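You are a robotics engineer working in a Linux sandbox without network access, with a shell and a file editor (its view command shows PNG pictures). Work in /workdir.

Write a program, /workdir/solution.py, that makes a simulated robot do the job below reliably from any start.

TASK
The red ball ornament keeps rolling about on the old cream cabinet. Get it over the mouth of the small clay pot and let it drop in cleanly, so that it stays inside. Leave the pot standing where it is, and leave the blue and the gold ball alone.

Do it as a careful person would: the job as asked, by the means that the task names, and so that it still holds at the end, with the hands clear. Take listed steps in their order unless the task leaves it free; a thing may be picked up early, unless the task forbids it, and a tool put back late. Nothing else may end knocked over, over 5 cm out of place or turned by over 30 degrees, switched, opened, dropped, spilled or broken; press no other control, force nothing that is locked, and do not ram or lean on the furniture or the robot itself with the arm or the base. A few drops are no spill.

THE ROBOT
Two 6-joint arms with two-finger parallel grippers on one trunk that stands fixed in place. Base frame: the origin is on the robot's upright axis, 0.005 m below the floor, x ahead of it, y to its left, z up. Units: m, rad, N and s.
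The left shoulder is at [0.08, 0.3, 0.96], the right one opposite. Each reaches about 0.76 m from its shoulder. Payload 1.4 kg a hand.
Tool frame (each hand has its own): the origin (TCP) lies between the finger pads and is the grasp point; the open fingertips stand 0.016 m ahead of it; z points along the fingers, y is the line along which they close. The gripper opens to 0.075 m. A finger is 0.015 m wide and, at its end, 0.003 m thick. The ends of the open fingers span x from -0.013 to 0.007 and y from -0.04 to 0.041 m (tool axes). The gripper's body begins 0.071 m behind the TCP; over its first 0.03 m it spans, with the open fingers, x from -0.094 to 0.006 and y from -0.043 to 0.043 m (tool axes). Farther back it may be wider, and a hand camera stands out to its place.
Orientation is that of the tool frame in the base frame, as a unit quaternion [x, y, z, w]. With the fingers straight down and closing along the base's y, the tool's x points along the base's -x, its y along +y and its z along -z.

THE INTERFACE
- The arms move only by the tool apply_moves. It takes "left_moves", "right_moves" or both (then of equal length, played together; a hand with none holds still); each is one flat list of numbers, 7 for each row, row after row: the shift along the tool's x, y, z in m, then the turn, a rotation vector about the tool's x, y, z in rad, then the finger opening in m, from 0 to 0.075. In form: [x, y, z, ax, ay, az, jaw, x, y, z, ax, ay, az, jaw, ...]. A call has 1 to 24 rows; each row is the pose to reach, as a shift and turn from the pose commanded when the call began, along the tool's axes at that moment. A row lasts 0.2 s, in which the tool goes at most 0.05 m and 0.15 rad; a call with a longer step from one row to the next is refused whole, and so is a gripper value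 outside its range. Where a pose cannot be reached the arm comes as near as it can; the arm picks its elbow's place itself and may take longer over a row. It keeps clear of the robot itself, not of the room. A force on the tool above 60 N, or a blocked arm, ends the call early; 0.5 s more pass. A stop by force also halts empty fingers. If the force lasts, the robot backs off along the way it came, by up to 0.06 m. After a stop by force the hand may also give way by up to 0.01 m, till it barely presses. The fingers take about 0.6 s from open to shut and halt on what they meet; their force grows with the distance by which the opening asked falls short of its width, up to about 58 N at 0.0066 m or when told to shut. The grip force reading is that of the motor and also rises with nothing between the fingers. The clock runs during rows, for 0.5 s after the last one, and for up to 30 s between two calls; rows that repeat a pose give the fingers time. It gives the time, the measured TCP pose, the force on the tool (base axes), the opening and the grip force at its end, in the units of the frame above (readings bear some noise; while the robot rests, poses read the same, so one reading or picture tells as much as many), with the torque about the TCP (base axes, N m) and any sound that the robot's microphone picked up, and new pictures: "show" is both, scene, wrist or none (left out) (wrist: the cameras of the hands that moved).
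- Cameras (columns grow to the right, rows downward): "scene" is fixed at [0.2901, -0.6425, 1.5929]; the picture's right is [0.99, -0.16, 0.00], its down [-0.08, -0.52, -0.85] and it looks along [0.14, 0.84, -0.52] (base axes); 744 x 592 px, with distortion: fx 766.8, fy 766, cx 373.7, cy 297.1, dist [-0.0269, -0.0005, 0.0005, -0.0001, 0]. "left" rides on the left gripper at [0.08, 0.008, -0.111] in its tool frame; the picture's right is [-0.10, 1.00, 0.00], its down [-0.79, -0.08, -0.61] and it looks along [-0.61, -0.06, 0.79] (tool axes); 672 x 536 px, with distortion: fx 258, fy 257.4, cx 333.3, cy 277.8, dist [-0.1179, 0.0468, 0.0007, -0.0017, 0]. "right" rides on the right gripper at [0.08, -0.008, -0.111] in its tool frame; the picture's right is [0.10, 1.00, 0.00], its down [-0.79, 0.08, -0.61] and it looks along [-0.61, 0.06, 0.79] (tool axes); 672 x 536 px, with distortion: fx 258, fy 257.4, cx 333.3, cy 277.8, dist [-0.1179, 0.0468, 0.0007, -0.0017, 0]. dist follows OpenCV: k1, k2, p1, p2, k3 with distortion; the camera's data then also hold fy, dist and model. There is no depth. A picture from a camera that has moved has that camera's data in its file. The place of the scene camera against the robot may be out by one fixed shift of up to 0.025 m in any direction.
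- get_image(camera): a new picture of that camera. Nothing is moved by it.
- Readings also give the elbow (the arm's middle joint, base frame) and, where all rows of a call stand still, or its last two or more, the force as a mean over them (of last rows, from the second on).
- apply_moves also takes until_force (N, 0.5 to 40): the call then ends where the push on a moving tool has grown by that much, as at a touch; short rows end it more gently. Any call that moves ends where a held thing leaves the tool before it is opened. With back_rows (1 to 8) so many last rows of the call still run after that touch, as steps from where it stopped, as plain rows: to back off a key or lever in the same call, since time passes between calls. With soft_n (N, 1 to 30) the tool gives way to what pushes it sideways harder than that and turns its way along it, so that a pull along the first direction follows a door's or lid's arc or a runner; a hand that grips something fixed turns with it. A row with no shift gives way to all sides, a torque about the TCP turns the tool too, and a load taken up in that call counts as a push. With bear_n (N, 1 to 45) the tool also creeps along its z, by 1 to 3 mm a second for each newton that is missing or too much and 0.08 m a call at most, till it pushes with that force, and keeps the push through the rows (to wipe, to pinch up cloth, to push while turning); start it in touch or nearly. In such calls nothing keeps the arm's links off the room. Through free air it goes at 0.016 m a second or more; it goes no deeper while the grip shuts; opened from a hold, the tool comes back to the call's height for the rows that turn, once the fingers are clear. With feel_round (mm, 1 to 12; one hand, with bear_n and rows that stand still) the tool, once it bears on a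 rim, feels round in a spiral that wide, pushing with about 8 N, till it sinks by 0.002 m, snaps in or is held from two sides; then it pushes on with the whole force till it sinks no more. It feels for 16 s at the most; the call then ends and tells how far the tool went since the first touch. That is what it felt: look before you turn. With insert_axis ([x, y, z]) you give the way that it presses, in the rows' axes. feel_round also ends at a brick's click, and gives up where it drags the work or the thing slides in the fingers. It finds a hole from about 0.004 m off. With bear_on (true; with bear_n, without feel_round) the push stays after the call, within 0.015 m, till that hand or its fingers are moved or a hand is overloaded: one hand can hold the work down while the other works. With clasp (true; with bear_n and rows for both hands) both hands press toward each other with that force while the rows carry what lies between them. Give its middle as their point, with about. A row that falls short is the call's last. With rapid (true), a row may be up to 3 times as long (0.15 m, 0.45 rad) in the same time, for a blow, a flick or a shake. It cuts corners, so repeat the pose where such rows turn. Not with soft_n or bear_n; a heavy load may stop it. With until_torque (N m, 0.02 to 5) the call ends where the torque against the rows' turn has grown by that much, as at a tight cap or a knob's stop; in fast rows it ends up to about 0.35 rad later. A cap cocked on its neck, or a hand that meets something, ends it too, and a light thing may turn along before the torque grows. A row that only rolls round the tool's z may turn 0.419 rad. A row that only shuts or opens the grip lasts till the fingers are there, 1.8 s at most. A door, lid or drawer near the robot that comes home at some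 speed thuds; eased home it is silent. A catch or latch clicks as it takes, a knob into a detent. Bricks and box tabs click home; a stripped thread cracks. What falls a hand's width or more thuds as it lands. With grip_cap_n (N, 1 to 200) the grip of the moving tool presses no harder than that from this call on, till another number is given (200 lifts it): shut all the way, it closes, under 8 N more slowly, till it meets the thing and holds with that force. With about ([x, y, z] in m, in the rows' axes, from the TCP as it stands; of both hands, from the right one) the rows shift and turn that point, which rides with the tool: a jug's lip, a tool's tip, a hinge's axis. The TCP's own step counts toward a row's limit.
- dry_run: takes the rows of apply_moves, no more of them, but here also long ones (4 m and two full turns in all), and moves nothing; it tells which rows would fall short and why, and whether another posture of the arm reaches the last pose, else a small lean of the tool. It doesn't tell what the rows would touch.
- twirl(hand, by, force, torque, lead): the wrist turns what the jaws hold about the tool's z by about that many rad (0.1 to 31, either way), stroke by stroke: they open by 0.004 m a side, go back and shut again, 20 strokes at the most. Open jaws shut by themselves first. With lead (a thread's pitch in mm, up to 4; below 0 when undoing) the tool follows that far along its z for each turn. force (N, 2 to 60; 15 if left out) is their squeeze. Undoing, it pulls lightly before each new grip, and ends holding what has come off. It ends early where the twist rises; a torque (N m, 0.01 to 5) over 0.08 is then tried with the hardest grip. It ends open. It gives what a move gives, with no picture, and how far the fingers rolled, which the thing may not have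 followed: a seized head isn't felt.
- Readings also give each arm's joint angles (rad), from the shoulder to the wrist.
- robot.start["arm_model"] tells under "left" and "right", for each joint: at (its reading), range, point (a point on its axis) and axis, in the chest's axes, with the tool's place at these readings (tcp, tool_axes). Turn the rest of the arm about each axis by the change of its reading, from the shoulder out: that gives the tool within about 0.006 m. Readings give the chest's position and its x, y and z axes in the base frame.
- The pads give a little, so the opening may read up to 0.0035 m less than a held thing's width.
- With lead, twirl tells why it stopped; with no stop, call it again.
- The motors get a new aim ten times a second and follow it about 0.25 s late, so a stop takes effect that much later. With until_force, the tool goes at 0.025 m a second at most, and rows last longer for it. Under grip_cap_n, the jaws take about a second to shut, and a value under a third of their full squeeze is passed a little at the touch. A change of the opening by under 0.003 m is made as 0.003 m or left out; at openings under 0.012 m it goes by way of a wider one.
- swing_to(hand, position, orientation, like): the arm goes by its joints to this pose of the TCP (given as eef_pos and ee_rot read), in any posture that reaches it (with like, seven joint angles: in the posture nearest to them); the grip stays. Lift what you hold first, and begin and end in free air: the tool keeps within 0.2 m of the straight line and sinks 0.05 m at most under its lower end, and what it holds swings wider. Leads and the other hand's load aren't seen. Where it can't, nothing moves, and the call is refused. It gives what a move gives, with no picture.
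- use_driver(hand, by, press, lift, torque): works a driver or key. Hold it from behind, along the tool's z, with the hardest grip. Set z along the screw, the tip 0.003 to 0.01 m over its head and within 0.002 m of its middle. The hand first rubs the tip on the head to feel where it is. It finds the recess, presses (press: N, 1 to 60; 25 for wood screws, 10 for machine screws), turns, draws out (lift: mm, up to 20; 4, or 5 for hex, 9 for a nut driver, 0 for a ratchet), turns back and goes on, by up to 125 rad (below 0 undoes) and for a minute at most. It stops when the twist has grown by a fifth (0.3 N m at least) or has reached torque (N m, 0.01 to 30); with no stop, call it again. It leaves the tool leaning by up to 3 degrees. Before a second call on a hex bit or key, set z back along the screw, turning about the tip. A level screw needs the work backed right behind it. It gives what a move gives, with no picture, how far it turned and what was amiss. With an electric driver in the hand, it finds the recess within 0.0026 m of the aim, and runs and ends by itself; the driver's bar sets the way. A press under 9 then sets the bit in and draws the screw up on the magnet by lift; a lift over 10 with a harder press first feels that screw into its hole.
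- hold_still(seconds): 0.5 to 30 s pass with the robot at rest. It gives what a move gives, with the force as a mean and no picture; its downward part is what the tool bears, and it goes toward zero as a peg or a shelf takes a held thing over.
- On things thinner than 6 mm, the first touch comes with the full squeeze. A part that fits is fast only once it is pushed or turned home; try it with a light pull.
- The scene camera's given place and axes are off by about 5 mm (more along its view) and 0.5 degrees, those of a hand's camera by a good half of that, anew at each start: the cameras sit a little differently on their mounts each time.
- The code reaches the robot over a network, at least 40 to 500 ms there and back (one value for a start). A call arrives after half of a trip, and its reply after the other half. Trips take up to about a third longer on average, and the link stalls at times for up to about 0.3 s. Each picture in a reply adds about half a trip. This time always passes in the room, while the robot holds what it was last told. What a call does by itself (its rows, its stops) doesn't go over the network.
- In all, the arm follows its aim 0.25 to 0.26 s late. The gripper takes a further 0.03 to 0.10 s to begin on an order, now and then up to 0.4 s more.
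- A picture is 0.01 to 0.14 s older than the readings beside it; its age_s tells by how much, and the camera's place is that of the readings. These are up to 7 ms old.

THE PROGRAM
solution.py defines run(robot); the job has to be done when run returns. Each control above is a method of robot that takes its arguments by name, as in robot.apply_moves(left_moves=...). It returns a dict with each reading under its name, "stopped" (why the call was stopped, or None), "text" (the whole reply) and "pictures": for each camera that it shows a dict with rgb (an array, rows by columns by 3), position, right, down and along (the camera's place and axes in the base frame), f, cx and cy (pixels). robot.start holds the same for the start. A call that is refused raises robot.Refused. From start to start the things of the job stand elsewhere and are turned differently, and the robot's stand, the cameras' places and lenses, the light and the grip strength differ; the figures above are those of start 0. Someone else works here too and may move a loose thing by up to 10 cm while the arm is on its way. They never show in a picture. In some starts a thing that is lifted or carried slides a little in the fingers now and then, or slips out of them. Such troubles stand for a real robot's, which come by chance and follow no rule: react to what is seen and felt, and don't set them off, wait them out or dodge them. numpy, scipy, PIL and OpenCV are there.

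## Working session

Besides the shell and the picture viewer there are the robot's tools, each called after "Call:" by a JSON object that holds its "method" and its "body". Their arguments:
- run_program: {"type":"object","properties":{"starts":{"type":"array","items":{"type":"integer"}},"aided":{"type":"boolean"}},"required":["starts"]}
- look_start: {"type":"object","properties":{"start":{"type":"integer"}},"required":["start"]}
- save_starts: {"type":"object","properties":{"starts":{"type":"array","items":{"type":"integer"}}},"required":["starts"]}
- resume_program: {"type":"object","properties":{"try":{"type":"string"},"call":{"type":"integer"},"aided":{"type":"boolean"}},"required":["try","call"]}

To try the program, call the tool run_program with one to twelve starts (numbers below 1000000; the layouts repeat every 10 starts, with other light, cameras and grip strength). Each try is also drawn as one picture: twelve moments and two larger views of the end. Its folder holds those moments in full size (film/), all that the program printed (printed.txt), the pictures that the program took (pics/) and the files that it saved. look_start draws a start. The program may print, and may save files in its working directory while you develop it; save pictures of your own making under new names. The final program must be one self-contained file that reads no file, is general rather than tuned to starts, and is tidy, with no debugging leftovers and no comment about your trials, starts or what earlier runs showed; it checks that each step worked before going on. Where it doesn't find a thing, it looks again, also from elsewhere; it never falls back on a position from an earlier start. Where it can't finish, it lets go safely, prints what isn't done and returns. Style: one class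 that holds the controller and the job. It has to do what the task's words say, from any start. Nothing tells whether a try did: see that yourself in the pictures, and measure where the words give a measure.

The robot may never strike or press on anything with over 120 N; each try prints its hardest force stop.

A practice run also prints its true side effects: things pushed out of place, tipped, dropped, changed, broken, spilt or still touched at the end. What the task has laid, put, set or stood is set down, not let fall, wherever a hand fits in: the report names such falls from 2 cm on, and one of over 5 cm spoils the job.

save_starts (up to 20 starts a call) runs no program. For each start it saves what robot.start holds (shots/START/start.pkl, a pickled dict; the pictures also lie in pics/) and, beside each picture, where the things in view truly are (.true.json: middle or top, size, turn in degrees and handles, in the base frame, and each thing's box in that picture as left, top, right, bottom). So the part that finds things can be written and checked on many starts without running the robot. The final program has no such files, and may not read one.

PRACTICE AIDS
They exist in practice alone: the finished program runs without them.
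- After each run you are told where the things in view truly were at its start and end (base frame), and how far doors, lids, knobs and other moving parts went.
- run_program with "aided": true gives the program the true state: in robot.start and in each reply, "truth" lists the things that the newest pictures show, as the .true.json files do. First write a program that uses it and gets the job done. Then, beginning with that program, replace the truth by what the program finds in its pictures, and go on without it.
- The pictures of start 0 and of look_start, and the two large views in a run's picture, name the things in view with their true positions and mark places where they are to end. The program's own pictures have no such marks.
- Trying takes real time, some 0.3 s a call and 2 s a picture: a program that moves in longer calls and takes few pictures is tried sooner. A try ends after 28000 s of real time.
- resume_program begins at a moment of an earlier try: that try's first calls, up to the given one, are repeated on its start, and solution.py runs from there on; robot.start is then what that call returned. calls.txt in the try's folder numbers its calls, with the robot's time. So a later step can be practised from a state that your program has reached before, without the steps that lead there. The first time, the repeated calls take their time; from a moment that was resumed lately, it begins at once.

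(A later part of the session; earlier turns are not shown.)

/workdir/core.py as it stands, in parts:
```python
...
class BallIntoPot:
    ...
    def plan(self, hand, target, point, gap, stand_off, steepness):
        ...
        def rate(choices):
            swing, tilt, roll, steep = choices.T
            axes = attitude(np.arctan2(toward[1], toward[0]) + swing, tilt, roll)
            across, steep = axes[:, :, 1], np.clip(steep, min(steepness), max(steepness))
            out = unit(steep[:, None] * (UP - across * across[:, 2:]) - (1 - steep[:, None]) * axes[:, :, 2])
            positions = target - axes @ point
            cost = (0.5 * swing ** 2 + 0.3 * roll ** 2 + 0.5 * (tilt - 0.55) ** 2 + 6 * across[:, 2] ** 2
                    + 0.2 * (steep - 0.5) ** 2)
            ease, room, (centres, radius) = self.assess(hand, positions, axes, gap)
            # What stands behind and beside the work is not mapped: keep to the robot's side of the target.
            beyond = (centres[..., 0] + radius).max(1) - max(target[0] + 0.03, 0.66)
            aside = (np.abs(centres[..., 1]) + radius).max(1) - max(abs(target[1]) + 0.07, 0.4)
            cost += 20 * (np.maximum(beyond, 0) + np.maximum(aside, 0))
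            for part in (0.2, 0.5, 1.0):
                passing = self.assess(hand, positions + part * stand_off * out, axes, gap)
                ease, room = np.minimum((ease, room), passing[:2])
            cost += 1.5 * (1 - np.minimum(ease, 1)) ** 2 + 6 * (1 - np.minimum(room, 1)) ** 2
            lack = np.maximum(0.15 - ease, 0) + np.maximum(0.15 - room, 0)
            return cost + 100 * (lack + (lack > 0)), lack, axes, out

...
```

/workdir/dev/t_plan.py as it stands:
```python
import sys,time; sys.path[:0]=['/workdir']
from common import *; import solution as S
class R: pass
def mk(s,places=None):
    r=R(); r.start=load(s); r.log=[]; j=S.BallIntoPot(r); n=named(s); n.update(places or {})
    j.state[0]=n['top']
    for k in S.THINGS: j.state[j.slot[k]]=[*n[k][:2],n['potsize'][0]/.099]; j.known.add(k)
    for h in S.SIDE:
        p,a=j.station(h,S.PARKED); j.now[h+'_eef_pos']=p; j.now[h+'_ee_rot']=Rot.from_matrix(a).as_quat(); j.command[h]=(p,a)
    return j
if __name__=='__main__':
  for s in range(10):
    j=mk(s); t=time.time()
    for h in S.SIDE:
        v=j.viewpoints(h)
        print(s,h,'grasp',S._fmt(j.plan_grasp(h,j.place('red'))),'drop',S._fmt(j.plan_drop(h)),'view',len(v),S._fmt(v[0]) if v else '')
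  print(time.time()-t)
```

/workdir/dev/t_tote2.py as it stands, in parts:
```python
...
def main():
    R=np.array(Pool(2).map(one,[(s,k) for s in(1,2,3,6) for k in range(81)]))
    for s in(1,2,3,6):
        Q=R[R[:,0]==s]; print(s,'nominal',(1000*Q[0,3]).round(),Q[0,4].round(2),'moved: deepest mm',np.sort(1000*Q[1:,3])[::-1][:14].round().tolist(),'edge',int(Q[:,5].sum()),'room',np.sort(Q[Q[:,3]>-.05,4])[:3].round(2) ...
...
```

```bash
cd /workdir && python - <<'E'
s=open('core.py').read(); w=open('dev/wrap.py').read()
line="            cost += 20 * (np.maximum(beyond, 0) + np.maximum(aside, 0))\n"
assert line in s
open('/tmp/v1.py','w').write(s.replace(line,line+"            cost += 6 * (np.maximum((centres[..., 0] + radius).max(1) - max(target[0] + 0.03, 0.68), 0) / 0.025) ** 2\n")+w)
open('/tmp/v2.py','w').write(s.replace(line,line+"            cost += 6 * (np.maximum(np.where(centres[...,1]>-.03,centres[..., 0] + radius+np.interp(centres[...,2]-self.top,[0,.06],[.014,.028]),0).max(1) - 0.705, 0) / 0.02) ** 2\n")+w)
E
sed -i 's/for s in(1,2,3,6)/for s in LS/g; s/^prep=/LS=list(map(int,sys.argv[1:])); prep=/' dev/t_tote2.py
export OMP_NUM_THREADS=1; cp /tmp/v1.py solution.py; python dev/t_tote2.py 1 2 3 6; cp /tmp/v2.py solution.py; python dev/t_tote2.py 2; cat core.py dev/wrap.py > solution.py
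```

```text
1 nominal -70.0 1.17 moved: deepest mm [-20.0, -24.0, -34.0, -34.0, -34.0, -35.0, -36.0, -37.0, -45.0, -45.0, -45.0, -47.0, -48.0, -49.0] edge 2 room [0.25 0.43 0.49]
2 nominal -4.0 0.55 moved: deepest mm [21.0, 21.0, 19.0, 17.0, 17.0, 15.0, 14.0, 13.0, 10.0, 9.0, 9.0, 8.0, 6.0, 4.0] edge 0 room [0.55 0.55 0.63]
3 nominal -72.0 1.03 moved: deepest mm [-43.0, -43.0, -47.0, -47.0, -50.0, -50.0, -50.0, -50.0, -50.0, -50.0, -50.0, -50.0, -50.0, -50.0] edge 2 room [0.24 0.24 0.4 ]
6 nominal -90.0 1.0 moved: deepest mm [-8.0, -22.0, -26.0, -29.0, -29.0, -30.0, -31.0, -32.0, -32.0, -42.0, -45.0, -46.0, -46.0, -48.0] edge 8 room [0.17 0.31 0.35]
2 nominal -9.0 0.5 moved: deepest mm [9.0, 4.0, 3.0, 2.0, -3.0, -3.0, -4.0, -5.0, -5.0, -6.0, -7.0, -8.0, -8.0, -9.0] edge 0 room [0.16 0.36 0.5 ]
```

```bash
cd /workdir && wc -l core.py && sed -n 1,330p core.py
```

```text
954 core.py
"""Drop the red ball ornament into the clay pot.

The balls and the pot are found by colour, and their outlines are fitted to the
edges in the pictures. A Kalman filter joins these sightings into the places and
sizes of the things, the height of the cabinet top and the error of each camera
and hand. The hand is steered by its own camera onto the ball and over the pot.
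"""
import itertools
from collections import namedtuple

import cv2
import numpy as np
from scipy.optimize import least_squares
from scipy.spatial.transform import Rotation

UP = np.array([0.0, 0.0, 1.0])
SIDE = {"left": 1, "right": -1}
OTHER = {"left": "right", "right": "left"}
BYSTANDERS = ("pot", "blue", "gold")
THINGS = (*BYSTANDERS, "red")

# Shapes at size 1; the real sizes and the height of the top are measured.
BALL_RADIUS = 0.027
BALL_OUTLINE = 0.975 * BALL_RADIUS  # without the pale rim of the gloss
HANGER = 0.015
POT_PROFILE = np.array([[0.0321, 0.0], [0.0449, 0.071], [0.0486, 0.071], [0.0495, 0.0929]])
POT_RADIUS, POT_HEIGHT = POT_PROFILE[-1]
POT_WALL = 0.0065

# The space in front of the robot that is searched.
SEARCH_X, SEARCH_Y = (0.33, 1.0), (-0.48, 0.58)
SEARCH_HEIGHT, SEARCH_SPREAD = 0.9, 0.03

OPEN = 0.075
GRIP_FORCE = 10
STAND_OFF = 0.085
# The ball's middle in tool axes: amid the pads, nearer their tips where room is scarce,
# and at their edge to draw it nearer where it is hardly in reach.
FULL_GRIP = np.array([-0.004, 0.0, 0.003])
TIP_GRIP = np.array([-0.001, 0.0, 0.008])
EDGE_GRIP = np.array([0.012, 0.0, 0.005])
GRIP_TOLERANCE = np.array([0.0045, 0.0035, 0.005])

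# The hand in tool axes. A finger's back as points: x, y from the pad, z. The rest as spheres: x, y, z, radius.
FINGER = np.array([
    [x, thickness, z] for z, edge, thickness in (
        (0.016, -0.01, 0.003), (0.0, -0.018, 0.005), (-0.014, -0.029, 0.008), (-0.028, -0.042, 0.0145),
        (-0.042, -0.057, 0.02), (-0.055, -0.092, 0.025), (-0.069, -0.092, 0.025))
    for x in np.linspace(edge, 0.007, 2 + int(-edge / 0.025))])
BODY = np.array(
    [[x, y, -0.085, 0.014] for x in (-0.008, -0.044, -0.08) for y in (-0.032, 0.0, 0.032)]
    + [[-0.044, 0.0, z, 0.032] for z in (-0.12, -0.16)]
    + [[x, 0.006, -0.121, 0.007] for x in np.arange(0.0, 0.07, 0.011)]
    + [[0.087, 0.009, -0.12, 0.017]])
# Outline of an open finger as the hand's camera sees it: x, y, z and the way out along y.
FINGER_EDGE = np.array([
    [0.006, 0.0408, 0.012, 1], [0.006, 0.0422, 0.004, 1], [0.006, 0.0437, -0.004, 1],
    [0.006, 0.0452, -0.012, 1], [0.006, 0.0486, -0.02, 1], [0.006, 0.0519, -0.028, 1],
    [-0.011, 0.0384, 0.012, -1], [-0.0162, 0.0381, 0.004, -1], [-0.0214, 0.038, -0.004, -1],
    [-0.0266, 0.038, -0.012, -1], [-0.0318, 0.038, -0.02, -1], [-0.037, 0.0381, -0.028, -1]])

# Poses of the left hand (the right one mirrors them): x, y, height over the top, heading, tilt.
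PARKED = (0.27, 0.3, 0.04, 0.0, 0.0)
RAISED = (0.29, 0.3, 0.15, 0.0, 0.33)
LOOKOUTS = ((0.36, 0.2, 0.255, -0.35, 0.66), (0.46, 0.3, 0.26, -0.05, 0.8), (0.45, 0.1, 0.26, -0.5, 0.85))

# A way to bring a point of the hand to a target: the tool axes and the direction from which it comes.
Approach = namedtuple("Approach", "cost fits point axes out")


def unit(v):
    return v / np.maximum(np.linalg.norm(v, axis=-1, keepdims=True), 1e-12)


def dot(a, b):
    return np.sum(a * b, axis=-1)


def ramp(v, zero, one):
    return np.clip((v - zero) / (one - zero), 0, 1)


def grid(*axes):
    return np.stack(np.meshgrid(*axes), -1).reshape(-1, len(axes))


def turned(vector):
    return Rotation.from_rotvec(vector).as_matrix()


def turn_between(a, b):
    return Rotation.from_matrix(a.T @ b).as_rotvec()


def attitude(heading, tilt, roll=0.0):
    """Tool axes with the fingers leaning from straight down toward a heading."""
    angles = np.stack(np.broadcast_arrays(heading, np.pi - tilt, roll), -1)
    return Rotation.from_euler("ZYZ", angles).as_matrix()


def interpolate(poses, step):
    """Positions and axes in even steps along a chain of poses, without the first."""
    positions, axes = [], []
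    for (p0, r0), (p1, r1) in zip(poses, poses[1:]):
        turn = turn_between(r0, r1)
        count = 1 + int(max(np.linalg.norm(p1 - p0) / step, np.linalg.norm(turn) / 0.1))
        part = np.arange(1, count + 1)[:, None] / count
        positions.append(p0 + part * (p1 - p0))
        axes.append(r0 @ turned(part * turn))
    return np.concatenate(positions), np.concatenate(axes)


def project(picture, points):
    """Pixels of points in camera axes; what is not ahead lands far outside the picture."""
    depth = np.maximum(points[..., 2], 0.4 * np.linalg.norm(points[..., :2], axis=-1) + 1e-9)
    x, y = points[..., 0] / depth, points[..., 1] / depth
    k1, k2, p1, p2, k3 = picture.get("dist", np.zeros(5))
    q = np.minimum(x * x + y * y, 3.5)
    gain = 1 + q * (k1 + q * (k2 + q * k3))
    u = picture["f"] * (x * gain + 2 * p1 * x * y + p2 * (q + 2 * x * x)) + picture["cx"]
    v = picture.get("fy", picture["f"]) * (y * gain + p1 * (q + 2 * y * y) + 2 * p2 * x * y) + picture["cy"]
    return np.stack([u, v], -1)


def sample(image, pixels):
    """Image values at a table of pixels; NaN outside the picture."""
    pixels = pixels.astype(np.float32)
    return cv2.remap(image, pixels[..., 0], pixels[..., 1], cv2.INTER_LINEAR, borderValue=(np.nan,) * 3)


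def consensus(error, slope, slack):
    """The step that brings most of a linear fit's errors within the slack; the last two always count."""
    chosen = np.random.default_rng(0).random((200, len(error))) < 8 / len(error)
    chosen[:, -2:] = True
    steps = -np.linalg.pinv(chosen[..., None] * slope) @ error
    steps[0] = 0
    return steps[np.minimum(np.abs(error + steps @ slope.T), 2 * slack).sum(1).argmin()]


class BallIntoPot:
    """The controller and the job."""

    def __init__(self, robot):
        self.robot = robot
        self.now = dict(robot.start)
        self.arm = {hand: self.measure_arm(hand) for hand in SIDE}
        self.command = {hand: self.reading(hand) for hand in SIDE}
        self.jaw = dict.fromkeys(SIDE, OPEN)
        self.mount = {hand: np.zeros(3) for hand in SIDE}
        self.finger_views = {hand: [] for hand in SIDE}
        self.pictures = {}
        self.white = {}
        self.known = set()
        self.seen = set()
        self.hand = "left"
        self.held = None  # the ball's middle in tool axes while it is in the hand
        self.start_filter()
        for camera, picture in robot.start["pictures"].items():
            self.keep_picture(camera, picture)

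    # ---- The estimate of where everything is

    def start_filter(self):
        """State: the top's height; x, y and size of each thing; shift and turn of each camera."""
        parts = {"top": ([SEARCH_HEIGHT], [SEARCH_SPREAD]), "scene": ([0] * 6, [0.015] * 3 + [0.008] * 3)}
        parts.update({hand: ([0] * 6, [0.007] * 3 + [0.05] * 3) for hand in SIDE})
        parts.update({thing: ([np.mean(SEARCH_X), 0, 1], [0.5, 0.5, 0.015]) for thing in THINGS})
        self.slot, mean, spread = {}, [], []
        for name, (values, spreads) in parts.items():
            self.slot[name] = len(mean) + np.arange(len(values))
            mean += values
            spread += spreads
        self.state = np.array(mean, float)
        self.covariance = np.diag(np.square(spread))
        sizes = [self.slot[thing][2] for thing in THINGS]
        self.covariance[np.ix_(sizes, sizes)] += 0.04 ** 2

    def loosen(self, slots, spread):
        self.covariance[slots, slots] += np.square(spread)

    @property
    def top(self):
        return self.state[0]

    def size(self, thing):
        return self.state[self.slot[thing][2]]

    def place(self, thing, state=None):
        """The middle of a ball, or of the pot's mouth."""
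        state = self.state if state is None else state
        x, y, size = state[self.slot[thing]]
        return np.array([x, y, state[0] + size * (POT_HEIGHT if thing == "pot" else BALL_RADIUS)])

    def reading(self, hand):
        return np.array(self.now[hand + "_eef_pos"]), Rotation.from_quat(self.now[hand + "_ee_rot"]).as_matrix()

    def corrected(self, name, position, axes, state=None):
        """The real pose that goes with a pose as it is read."""
        error = (self.state if state is None else state)[self.slot[name]]
        return position + error[:3], axes @ turned(error[3:])

    def as_read(self, hand, position, axes):
        error = self.state[self.slot[hand]]
        return position - error[:3], axes @ turned(-error[3:])

    def pose(self, hand):
        return self.corrected(hand, *self.reading(hand))

    def eye(self, camera, state=None):
        """Place and axes of a camera when it took its newest picture."""
        picture = self.pictures[camera]
        position, axes = self.corrected(camera, *picture["carrier"], state)
        return position + axes @ (picture["offset"] + self.mount.get(camera, 0)), axes @ picture["axes"]

    def fuse(self, camera, thing, fit, moved):
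        """Take a sighting into the estimate, unless it contradicts it."""
        def miss(state):
            position, axes = self.eye(camera, state)
            centre = (self.place(thing, state) - position) @ axes / state[self.slot[thing][2]]
            return np.r_[centre, fit["lean"] @ axes[2]] - fit["pose"]

        covariance, state = self.covariance.copy(), self.state
        if moved:
            covariance[self.slot[thing][:2], self.slot[thing][:2]] += 0.3 ** 2
        for _ in range(3):
            error = miss(state)
            slope = np.array([miss(state + step) - error for step in 1e-5 * np.eye(len(state))]).T / 1e-5
            surprise = -error - slope @ (self.state - state)
            weight = np.linalg.inv(slope @ covariance @ slope.T + fit["noise"])
            gain = covariance @ slope.T @ weight
            state = self.state + gain @ surprise
        if surprise @ weight @ surprise > 20:
            return False
        keep = np.eye(len(state)) - gain @ slope
        self.state, self.covariance = state, keep @ covariance @ keep.T + gain @ fit["noise"] @ gain.T
        return True

    # ---- Seeing

    def keep_picture(self, camera, picture):
        """Store a picture with the pose of what carries the camera, and its place on that."""
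        position = np.array(picture["position"])
        axes = np.array([picture["right"], picture["down"], picture["along"]]).T
        if camera in self.pictures:
            offset, view = self.pictures[camera]["offset"], self.pictures[camera]["axes"]
        else:
            origin, frame = self.reading(camera) if camera in SIDE else (position, axes)
            offset, view = (position - origin) @ frame, frame.T @ axes
        frame = axes @ view.T
        self.pictures[camera] = dict(
            picture, carrier=(position - frame @ offset, frame), offset=offset, axes=view,
            smooth=cv2.GaussianBlur(np.asarray(picture["rgb"], np.float32), (0, 0), 0.8))

    def fit_mount(self, hand):
        """Find how the camera sits on the hand from the outline of the open fingers."""
        picture, views = self.pictures[hand], self.finger_views[hand]
        views.append(np.log(picture["smooth"].mean(2) + 8))
        light = np.mean(views, 0)
        edge = np.vstack([FINGER_EDGE, FINGER_EDGE * [1, -1, 1, -1]])
        best = np.zeros(3)
        for step, width in ((0.002, 3), (0.0005, 1.5)):
            shifts = best + step * grid(*[np.arange(-6, 7)] * 3)
            pixels = project(picture, (edge[:, :3] - picture["offset"] - shifts[:, None]) @ picture["axes"])
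            out = edge[:, 3:] * [width, 0]
            contrast = np.tanh(2 * (sample(light, pixels + out) - sample(light, pixels - out))).mean(1)
            best = shifts[np.argmax(np.nan_to_num(contrast) - 200 * dot(shifts, shifts))]
        self.mount[hand] = best

    def sort_colours(self, camera):
        """How well each pixel matches each thing, with the cabinet top as white."""
        picture = self.pictures[camera]
        red, green, blue = np.log(picture["smooth"] + 8).transpose(2, 0, 1)
        tones = np.dstack([red - green, green - blue, green])
        position, axes = self.eye(camera)
        spots = grid(np.arange(0.4, 0.85, 0.015), np.arange(-0.35, 0.4, 0.015), [self.top])
        top = sample(tones, project(picture, (spots - position) @ axes)[None])[0]
        top = top[np.abs(top[:, 0]) < 0.2]
        if len(top) > 20:
            self.white[camera] = np.median(top[top[:, 2] >= np.median(top[:, 2])], 0)
        white = self.white.get(camera, (0.0, 0.1))
        warm, yellow = tones[..., 0] - white[0], tones[..., 1] - white[1]
        gold = ramp(yellow - 1.3 * warm, 0.15, 0.4) * ramp(warm, 0.04, 0.12)
        picture["warm"] = warm
        picture["match"] = {
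            "red": ramp(warm, 0.55, 1.05) * ramp(warm - 0.45 * yellow, 0.1, 0.4),
            "blue": ramp(-warm - yellow, 0.4, 0.7) * ramp(-yellow, 0.1, 0.2),
            "pot": ramp(warm, 0.1, 0.22) * ramp(warm, 1.25, 0.95) * (1 - gold),
            "gold": gold}

    @staticmethod
    def outline(thing, centres, up):
        """Points round the outline of a thing of size 1 at each centre, in camera axes."""
        centres = centres[:, None]
        if thing != "pot":
            across = unit(np.cross(centres, up))
            over = unit(np.cross(centres, across))
            radius = BALL_OUTLINE / np.sqrt(np.maximum(1 - BALL_OUTLINE ** 2 / dot(centres, centres), 0.1))
            angle = np.linspace(0, 2 * np.pi, 40, endpoint=False)[:, None]
            return centres + radius[..., None] * (np.cos(angle) * across + np.sin(angle) * over)
        high = -centres @ up
        level = -centres - high[..., None] * up
        toward = unit(level)

        def grazing(low, upper):
            radius = low[0] + (high + POT_HEIGHT - low[1]) * (upper[0] - low[0]) / (upper[1] - low[1])
            return np.arccos(np.clip(radius / np.linalg.norm(level, axis=-1), -1, 0.99))

        foot, neck, collar, rim = POT_PROFILE
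        body_angle, collar_angle = grazing(foot, neck), grazing(collar, rim)
        side = np.vstack([np.linspace(foot, neck, 11)[1:9], np.linspace(collar, rim, 5)[1:4]])
        side_angle = np.hstack([body_angle.repeat(8, 1), collar_angle.repeat(3, 1)])
        part = np.linspace(0.02, 0.98, 20)
        rim_angle = collar_angle + 2 * part * (np.pi * (high > 0) - collar_angle)
        angle = np.hstack([body_angle * np.linspace(-0.95, 0.95, 12), side_angle, rim_angle, -side_angle[:, ::-1]])
        profile = np.vstack([[foot] * 12, side, [rim] * 20, side[::-1]])
        outward = np.cos(angle)[..., None] * toward + np.sin(angle)[..., None] * np.cross(up, toward)
        return centres + profile[:, :1] * outward + (profile[:, 1:] - POT_HEIGHT) * up

    def colour_score(self, picture, thing, centres, up):
        """High where the thing's colour fills its outline and ends there; what is out of view counts little."""
        ring = project(picture, self.outline(thing, centres, up)[:, ::2])
        middle = np.clip(ring, 0, picture["warm"].shape[::-1]).mean(1, keepdims=True)
        core, inside, outside = (
            sample(picture["match"][thing], middle + k * (ring - middle)) for k in (0.45, 0.85, 1.2))
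        score = (core + inside) / 2 - 0.8 * inside * outside
        return np.average(np.nan_to_num(score, nan=0.3), axis=1, weights=np.where(np.isnan(score), 0.2, 1))

    def find(self, camera, thing, expected, places, step):
        """Fit the thing where it is expected or at the best of other places (base frame); None if it is at none."""
        picture = self.pictures[camera]
```

```bash
cd /workdir && sed -n 330,660p core.py
```

```text
        picture = self.pictures[camera]
        position, axes = self.eye(camera)
        centres, up = (places - position) @ axes, axes[2]
        middles = project(picture, centres - (thing == "pot") * 0.3 * POT_HEIGHT * up)
        likely = sample(cv2.blur(picture["match"][thing], (7, 7)), middles[None])[0] > 0.25
        centres = centres[likely & (np.linalg.norm(centres, axis=1) > 0.07)]
        if not len(centres):
            return None
        centres = centres[np.argsort(-self.colour_score(picture, thing, centres, up))[:8]]
        for part in (0.6, 0.4, 0.2):
            near = centres[:, None] + part * step * grid(*[[-1, 0, 1]] * 3)
            scores = self.colour_score(picture, thing, near.reshape(-1, 3), up).reshape(len(near), -1)
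            centres = near[np.arange(len(near)), scores.argmax(1)]
        if scores.max() < 0.4:
            return None
        seeds = centres[scores.max(1).argmax()], (expected - position) @ axes / self.size(thing)
        fits = [self.fit_edges(picture, thing, seed, up) for seed in seeds]
        return max(filter(None, fits), key=lambda fit: fit["support"], default=None)

    @staticmethod
    def edges_near(picture, thing, ring, reach):
        """Across each point of an outline, the sharpest edge at which the thing's colour ends."""
        along = unit(np.roll(ring, -1, 0) - np.roll(ring, 1, 0))
        normal = along[:, ::-1] * [1, -1]
        normal *= np.sign(np.sum(normal * (ring - ring.mean(0))))
        offsets = np.arange(-reach - 4, reach + 4.1, 0.5)
        lines = ring[:, None] + offsets[:, None] * normal[:, None]
        match, colour = sample(picture["match"][thing], lines), sample(picture["smooth"], lines)
        warm = sample(picture["warm"], lines)
        if thing == "red":
            match += ramp(warm, 0.1, 0.5)
        elif thing == "pot":
            behind = np.clip(np.nan_to_num(warm[:, -6:].mean(1, keepdims=True)), 0.05, 0.25)
            match = np.minimum(match, ramp(warm - behind, 0.03, 0.13))
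        fall = (match[:, :-16] + match[:, 4:-12] - match[:, 12:-4] - match[:, 16:]) / 2
        ends = np.nan_to_num(ramp(fall, 0.15, 0.5))
        sharp = np.nan_to_num(np.linalg.norm(colour[:, 9:-7] - colour[:, 7:-9], axis=2))
        rows, best = np.arange(len(ring)), (sharp * ends)[:, 1:-1].argmax(1) + 1
        before, peak, after = (sharp[rows, best + k] for k in (-1, 0, 1))
        found = (ends[rows, best] > 0.5) & (peak >= np.maximum(before, after)) & (peak > 3)
        offset = offsets[8:-8][best] + 0.25 * (before - after) / np.minimum(before - 2 * peak + after, -1e-6)
        return found, (ring + offset[:, None] * normal)[found], normal[found]

    def fit_edges(self, picture, thing, centre, up):
        """The centre and lean (camera axes, size 1) that put the outline on the picture's edges."""
        across = unit(np.cross(up, centre))
        lean = np.array([across, np.cross(up, across)])

        def ring(pose):
            return project(picture, self.outline(thing, pose[None, :3], unit(up + pose[3:] @ lean))[0])

        def misses(pose):
            return np.r_[dot(ring(pose)[found] - points, normals), 5 * pose[3:]]

        def slopes(pose):
            error = misses(pose)
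            return error, np.array([misses(pose + step) - error for step in 1e-6 * np.eye(5)]).T / 1e-6

        pose = np.r_[centre, 0, 0]
        pixels = picture["f"] * (POT_RADIUS if thing == "pot" else BALL_RADIUS) / np.linalg.norm(centre)
        for reach in (int(0.25 * pixels) + 2, int(0.1 * pixels) + 2, 3):
            found, points, normals = self.edges_near(picture, thing, ring(pose), reach)
            if found.sum() < 12:
                return None
            slack = max(0.5, 0.012 * pixels, reach / 8)
            pose += consensus(*slopes(pose), slack)
            pose = least_squares(misses, pose, loss="cauchy", f_scale=slack, max_nfev=15,
                                 x_scale=[0.001] * 3 + [0.02] * 2).x
        error, slope = slopes(pose)
        close = np.r_[np.abs(error[:-2]) < 2 * slack, True, True]
        cut_off = np.isnan(sample(picture["warm"], ring(pose)[None])).sum()
        support = (close.sum() - 2) / (len(found) - 0.6 * cut_off)
        score = self.colour_score(picture, thing, pose[None, :3], unit(up + pose[3:] @ lean))[0]
        needed = 0.45 if thing == "pot" else 0.35
        if support < needed or score < 0.45:
            return None
        noise = (1.2 / support) ** 2 * np.linalg.inv(slope[close].T @ slope[close] + np.eye(5))
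        noise += np.diag([0.0005] * 3 + [0.01] * 2) ** 2
        noise[:3, :3] += 0.01 ** 2 * np.outer(pose[:3], pose[:3])
        if thing == "pot" and np.trace(noise[:3, :3]) > 0.045 ** 2 * dot(pose[:3], pose[:3]):
            return None
        return {"pose": pose, "lean": lean, "noise": noise, "support": support,
                "sure": support > needed + 0.2 and score > 0.6}

    def search_places(self, thing, everywhere):
        place = self.place(thing)
        spread = 0.015 if self.known else SEARCH_SPREAD
        places = grid(np.arange(*SEARCH_X, 0.015), np.arange(*SEARCH_Y, 0.015), place[2] + spread * np.arange(-1, 2))
        return places if everywhere else places[np.linalg.norm(places - place, axis=1) < 0.14]

    def see(self, camera, picture, everywhere=False):
        """Update the estimate from a new picture."""
        self.keep_picture(camera, picture)
        if camera in SIDE and self.now[camera + "_finger_gap"] > OPEN - 0.001 and len(self.finger_views[camera]) < 4:
            self.fit_mount(camera)
        self.sort_colours(camera)
        self.loosen(self.slot["red"][:2], 0.01)
        self.loosen(self.slot["pot"][:2], 0.001)
        fits = {}
        for thing in THINGS:
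            if (everywhere or thing in self.known) and (thing != "red" or self.held is None):
                fit = self.find(camera, thing, self.place(thing), self.search_places(thing, everywhere), 0.015)
                if fit:
                    fits[thing] = fit
        for thing in sorted(fits, key=lambda name: (name == "red", -fits[name]["support"])):
            fit = fits[thing]
            may_move = fit["sure"] or thing == "red"
            if self.fuse(camera, thing, fit, False) or (may_move and self.fuse(camera, thing, fit, True)):
                self.known.add(thing)
                self.seen.add(thing)
        if self.held is not None and camera == self.hand:
            self.see_held_ball()

    def see_held_ball(self):
        position, axes = self.pose(self.hand)
        span = np.arange(-0.04, 0.041, 0.01)
        fit = self.find(self.hand, "red", position + axes @ self.held, position + grid(span, [0], span) @ axes.T, 0.01)
        if fit and fit["sure"]:
            picture = self.pictures[self.hand]
            held = picture["offset"] + self.mount[self.hand] + picture["axes"] @ fit["pose"][:3] * self.size("red")
            if np.linalg.norm(held) < 0.05:
                self.held = held
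                self.seen.add("red")

    def look(self, *cameras, everywhere=False):
        self.seen = set()
        for camera in cameras:
            self.see(camera, self.robot.get_image(camera=camera)["pictures"][camera], everywhere)

    def shows_ball_in_pot(self, camera):
        """Whether the newest picture has the ball's red where it would lie, seen through the mouth."""
        picture = self.pictures[camera]
        position, axes = self.eye(camera)
        mouth, size = self.place("pot"), self.size("pot")

        def area(points):
            pixels = project(picture, points)
            return cv2.fillPoly(np.zeros(picture["warm"].shape, np.uint8), [np.int32(pixels)], 1) > 0

        angle = np.linspace(0, 2 * np.pi, 24)
        rim = mouth + size * (POT_RADIUS - POT_WALL) * np.c_[np.cos(angle), np.sin(angle), 0 * angle]
        ball = mouth + (BALL_RADIUS * self.size("red") - size * (POT_HEIGHT - POT_WALL)) * UP
        opening = area((rim - position) @ axes)
        disc = area(self.outline("red", ((ball - position) @ axes)[None], axes[2])[0])
        inside, wall = picture["warm"][opening & disc], picture["warm"][opening & ~disc]
        if min(len(inside), len(wall)) < 60:
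            return False
        return np.percentile(inside, 70) > max(1.1, np.median(wall) + 0.65)

    # ---- Reach and clearance

    def measure_arm(self, hand):
        """Link lengths and joint ranges from the robot's own model."""
        model, chest = self.now["arm_model"][hand], np.array(self.now["chest position"])
        foot, shoulder, _, elbow, knuckle, swing, roll = np.array(model["point"]) + chest
        axes, tcp = np.array(model["tool_axes"]).T, np.array(model["tcp"]) + chest
        wrist = roll + axes[:, 2] * dot(swing - roll, axes[:, 2])
        joints = [1, 3, 4, 5, 6]
        arm = {"base": np.r_[foot[:2], shoulder[2]], "offset": np.linalg.norm((shoulder - foot)[:2]),
               "links": np.linalg.norm(np.diff([shoulder, elbow, knuckle, wrist], axis=0), axis=1),
               "wrist": (wrist - tcp) @ axes}
        zero = np.array(model["at"])[joints] - self.posture(arm, tcp[None], axes[None])[0][0]
        arm["range"] = np.array(model["range"])[joints] - zero[:, None]
        return arm

    @staticmethod
    def posture(arm, positions, axes):
        """For tool poses: the joint angles, the reach to spare and points on the wrist and forearm."""
        upper, fore, last = arm["links"]
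        wrist = positions + axes @ arm["wrist"]
        out = unit((wrist - arm["base"]) * [1, 1, 0])
        side = np.cross(UP, out)
        swing = np.clip(dot(axes[:, :, 2], side), -1, 1)
        link = unit(axes[:, :, 2] - swing[:, None] * side)
        knuckle, shoulder = wrist - last * link, arm["base"] + arm["offset"] * out
        far, high = dot(knuckle - shoulder, out), (knuckle - shoulder)[:, 2]
        span = np.hypot(far, high)
        bend = np.arccos(np.clip((span ** 2 - upper ** 2 - fore ** 2) / (2 * upper * fore), -1, 1))
        lean = np.arctan2(far, high) - np.arctan2(fore * np.sin(bend), upper + fore * np.cos(bend))
        pitch = np.arctan2(dot(link, out), link[:, 2]) % (2 * np.pi) - lean - bend
        back = np.cross(link, side)
        roll = np.arctan2(dot(back, axes[:, :, 1]), -dot(back, axes[:, :, 0]))
        elbow = shoulder + upper * (np.sin(lean)[:, None] * out + np.cos(lean)[:, None] * UP)
        angles = np.stack([lean, bend, pitch, np.arcsin(swing), roll], 1)
        return angles, upper + fore - span, np.stack([wrist + 0.06 * back, knuckle, (knuckle + elbow) / 2], 1)

    def cylinders(self, name):
        """A thing or hand as upright cylinders: x, y, the upper end's height, the radius and the edge's rounding."""
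        if name in SIDE:
            position, axes = self.pose(name)
            return [[*(position + axes @ [-0.04, 0, -0.08])[:2], position[2] + 0.3, 0.09, 0.0]]
        if name not in self.known:
            return []
        if name == "pot":
            return [[*self.place(name), POT_RADIUS * self.size(name), 0.0]]
        radius = BALL_RADIUS * self.size(name)
        crown = self.place(name) + radius * UP
        return [[*crown, radius, radius], [*(crown + HANGER * UP), 0.4 * radius, 0.0]]

    def assess(self, hand, positions, axes, gap, load=None, avoid=BYSTANDERS):
        """For real tool poses: ease of reach, room (1: all that is wanted, 0: none) and the hand's spheres."""
        arm = self.arm[hand]
        angles, spare, links = self.posture(arm, *self.as_read(hand, positions, axes))
        slack = np.minimum(angles - arm["range"][:, 0], arm["range"][:, 1] - angles).min(1)
        ease = np.minimum(spare / 0.02, slack / 0.15)
        finger = np.c_[FINGER + [0, gap / 2, 0], np.zeros(len(FINGER))]
        spheres = np.vstack([finger, finger * [1, -1, 1, 1], BODY * [1, SIDE[hand], 1, 1]])
        wanted = np.minimum(0.006 + 0.16 * np.hypot(spheres[:, 0], spheres[:, 2]), 0.03)
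        centres = np.concatenate([positions[:, None] + spheres[:, :3] @ axes.transpose(0, 2, 1), links], 1)
        radius, wanted = np.r_[spheres[:, 3], [0.045] * 3], np.r_[wanted, [0.03] * 3]
        room = ((centres[..., 2] - radius - self.top) / np.minimum(wanted, 0.02)).min(1)
        if load is not None:
            centres = np.concatenate([centres, (positions + axes @ load)[:, None]], 1)
            radius, wanted = np.r_[radius, BALL_RADIUS * self.size("red")], np.r_[wanted, 0.025]
        for x, y, height, width, rounding in itertools.chain(*map(self.cylinders, avoid)):
            beside = np.sqrt((centres[..., 0] - x) ** 2 + (centres[..., 1] - y) ** 2) - width + rounding
            above = centres[..., 2] - height + rounding
            corner = (beside > 0) & (above > 0)
            distance = np.where(corner, np.sqrt(beside ** 2 + above ** 2), np.maximum(beside, above))
            room = np.minimum(room, ((distance - rounding - radius) / wanted).min(1))
        return ease, room, (centres, radius)

    def plan(self, hand, target, point, gap, stand_off, steepness):
        """The best way to bring a point of the hand to a target.

        The hand comes from the stand-off along a line between its fingers: from
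        behind them at steepness 0, from above at steepness 1."""
        toward = target - self.arm[hand]["base"]

        def rate(choices):
            swing, tilt, roll, steep = choices.T
            axes = attitude(np.arctan2(toward[1], toward[0]) + swing, tilt, roll)
            across, steep = axes[:, :, 1], np.clip(steep, min(steepness), max(steepness))
            out = unit(steep[:, None] * (UP - across * across[:, 2:]) - (1 - steep[:, None]) * axes[:, :, 2])
            positions = target - axes @ point
            cost = (0.5 * swing ** 2 + 0.3 * roll ** 2 + 0.5 * (tilt - 0.55) ** 2 + 6 * across[:, 2] ** 2
                    + 0.2 * (steep - 0.5) ** 2)
            ease, room, (centres, radius) = self.assess(hand, positions, axes, gap)
            # What stands behind and beside the work is not mapped: keep to the robot's side of the target.
            beyond = (centres[..., 0] + radius).max(1) - max(target[0] + 0.03, 0.66)
            aside = (np.abs(centres[..., 1]) + radius).max(1) - max(abs(target[1]) + 0.07, 0.4)
            cost += 20 * (np.maximum(beyond, 0) + np.maximum(aside, 0))
            for part in (0.2, 0.5, 1.0):
                passing = self.assess(hand, positions + part * stand_off * out, axes, gap)
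                ease, room = np.minimum((ease, room), passing[:2])
            cost += 1.5 * (1 - np.minimum(ease, 1)) ** 2 + 6 * (1 - np.minimum(room, 1)) ** 2
            lack = np.maximum(0.15 - ease, 0) + np.maximum(0.15 - room, 0)
            return cost + 100 * (lack + (lack > 0)), lack, axes, out

        steps = np.array([0.2, 0.1, 0.3, 0.5])
        choices = grid(np.arange(-1.2, 1.3, 0.2), np.arange(0.2, 1.6, 0.1), np.arange(-1.2, 1.3, 0.3), steepness)
        for part in (0.5, 0.3, 0.15, 0.08, 0.04):
            best = choices[np.argsort(rate(choices)[0])[:8]]
            choices = (best[:, None] + part * steps * grid(*[[-1, 0, 1]] * 4)).reshape(-1, 4)
        cost, lack, axes, out = rate(choices)
        best = cost.argmin()
        return Approach(cost[best], lack[best] == 0, point, axes[best], out[best])

    def plan_grasp(self, hand, ball, point=FULL_GRIP):
        return self.plan(hand, ball, point, OPEN, STAND_OFF, (0.0, 0.8))

    def release_point(self):
        """Where the ball's middle is let go: its underside in the mouth, the fingers over the rim."""
        return self.place("pot") + 0.022 * UP

    def plan_drop(self, hand):
        point = FULL_GRIP if self.held is None else self.held
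        return self.plan(hand, self.release_point() + 0.005 * UP, point, 0.065, 0.03, (1.0,))

    # ---- Moving

    def play(self, paths, show=False, **options):
        """Run the hands along paths of poses as they are read. False if a call was cut short."""
        count = max(len(positions) for positions, _ in paths.values()) + 1
        before = {hand: self.reading(hand) for hand in paths}
        for first in range(0, count, 24):
            moves = {}
            for hand, (positions, axes) in paths.items():
                origin, frame = self.command[hand]
                rows = np.minimum(np.arange(first, min(first + 24, count)), len(positions) - 1)
                moves[hand + "_moves"] = np.c_[
                    (positions[rows] - origin) @ frame, turn_between(frame, axes[rows]),
                    np.full(len(rows), self.jaw[hand])].ravel().tolist()
                self.command[hand] = positions[rows[-1]], axes[rows[-1]]
            cameras = "wrist" if show and first + 24 >= count else "none"
            try:
                reply = self.robot.apply_moves(show=cameras, **moves, **options)
            except self.robot.Refused as refusal:
                reply = {"stopped": "refused", "text": str(refusal)}
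            self.now.update(reply)
            cut_short = reply["stopped"] or "out of reach" in reply["text"]
            if cut_short:
                break
        for hand, (origin, frame) in before.items():
            position, axes = self.reading(hand)
            if cut_short or np.linalg.norm(position - self.command[hand][0]) > 0.04:
                self.command[hand] = position, axes
            travel = np.linalg.norm(position - origin) + 0.2 * np.linalg.norm(turn_between(frame, axes))
            self.loosen(self.slot[hand], np.repeat([0.012, 0.03], 3) * np.sqrt(travel + 0.003))
        self.seen = set()
        for camera, picture in (reply.get("pictures") or {}).items():
            self.see(camera, picture)
        return not cut_short

    def shift(self, offset, axes=None, show=True, **options):
        """Move the working hand slowly by an offset, and turn it to the real axes if they are given."""
        position, frame = self.command[self.hand]
        turn = np.eye(3) if axes is None else self.pose(self.hand)[1].T @ axes
        path = interpolate([(position, frame), (position + offset, frame @ turn)], 0.008)
        return self.play({self.hand: path}, show, **options)

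    def set_jaw(self, opening, show=False, **options):
        self.jaw[self.hand] = opening
        return self.shift(np.zeros(3), show=show, **options)

    def ways_out(self, hand, position, axes):
        """Poses above and behind a pose, by which the hand may leave it or come to it."""
        home = unit((self.arm[hand]["base"] - position) * [1, 1, 0])
        shifts = [rise * UP + back * home for rise in (0, 0.03, 0.06, 0.09, 0.13) for back in (0, 0.05)]
        shifts += [length * unit(rise * UP - axes[:, 2]) for length in (0.03, 0.06, 0.1) for rise in (0, 1)]
        return [(position + shift, axes) for shift in shifts]

    def travel(self, hand, position, axes, show=False):
        """Go to a real pose by the short way that keeps best clear of everything."""
        load = self.held if hand == self.hand else None
        avoid = (OTHER[hand], *(THINGS if self.held is None else BYSTANDERS))
        gap = max(self.jaw[hand], self.now[hand + "_finger_gap"])
        ends = [self.corrected(hand, *self.command[hand]), (position, axes)]
        best, least = None, np.inf
        for vias in itertools.product(*(self.ways_out(hand, *end) for end in ends)):
            way = [ends[0], *vias, ends[1]]
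```

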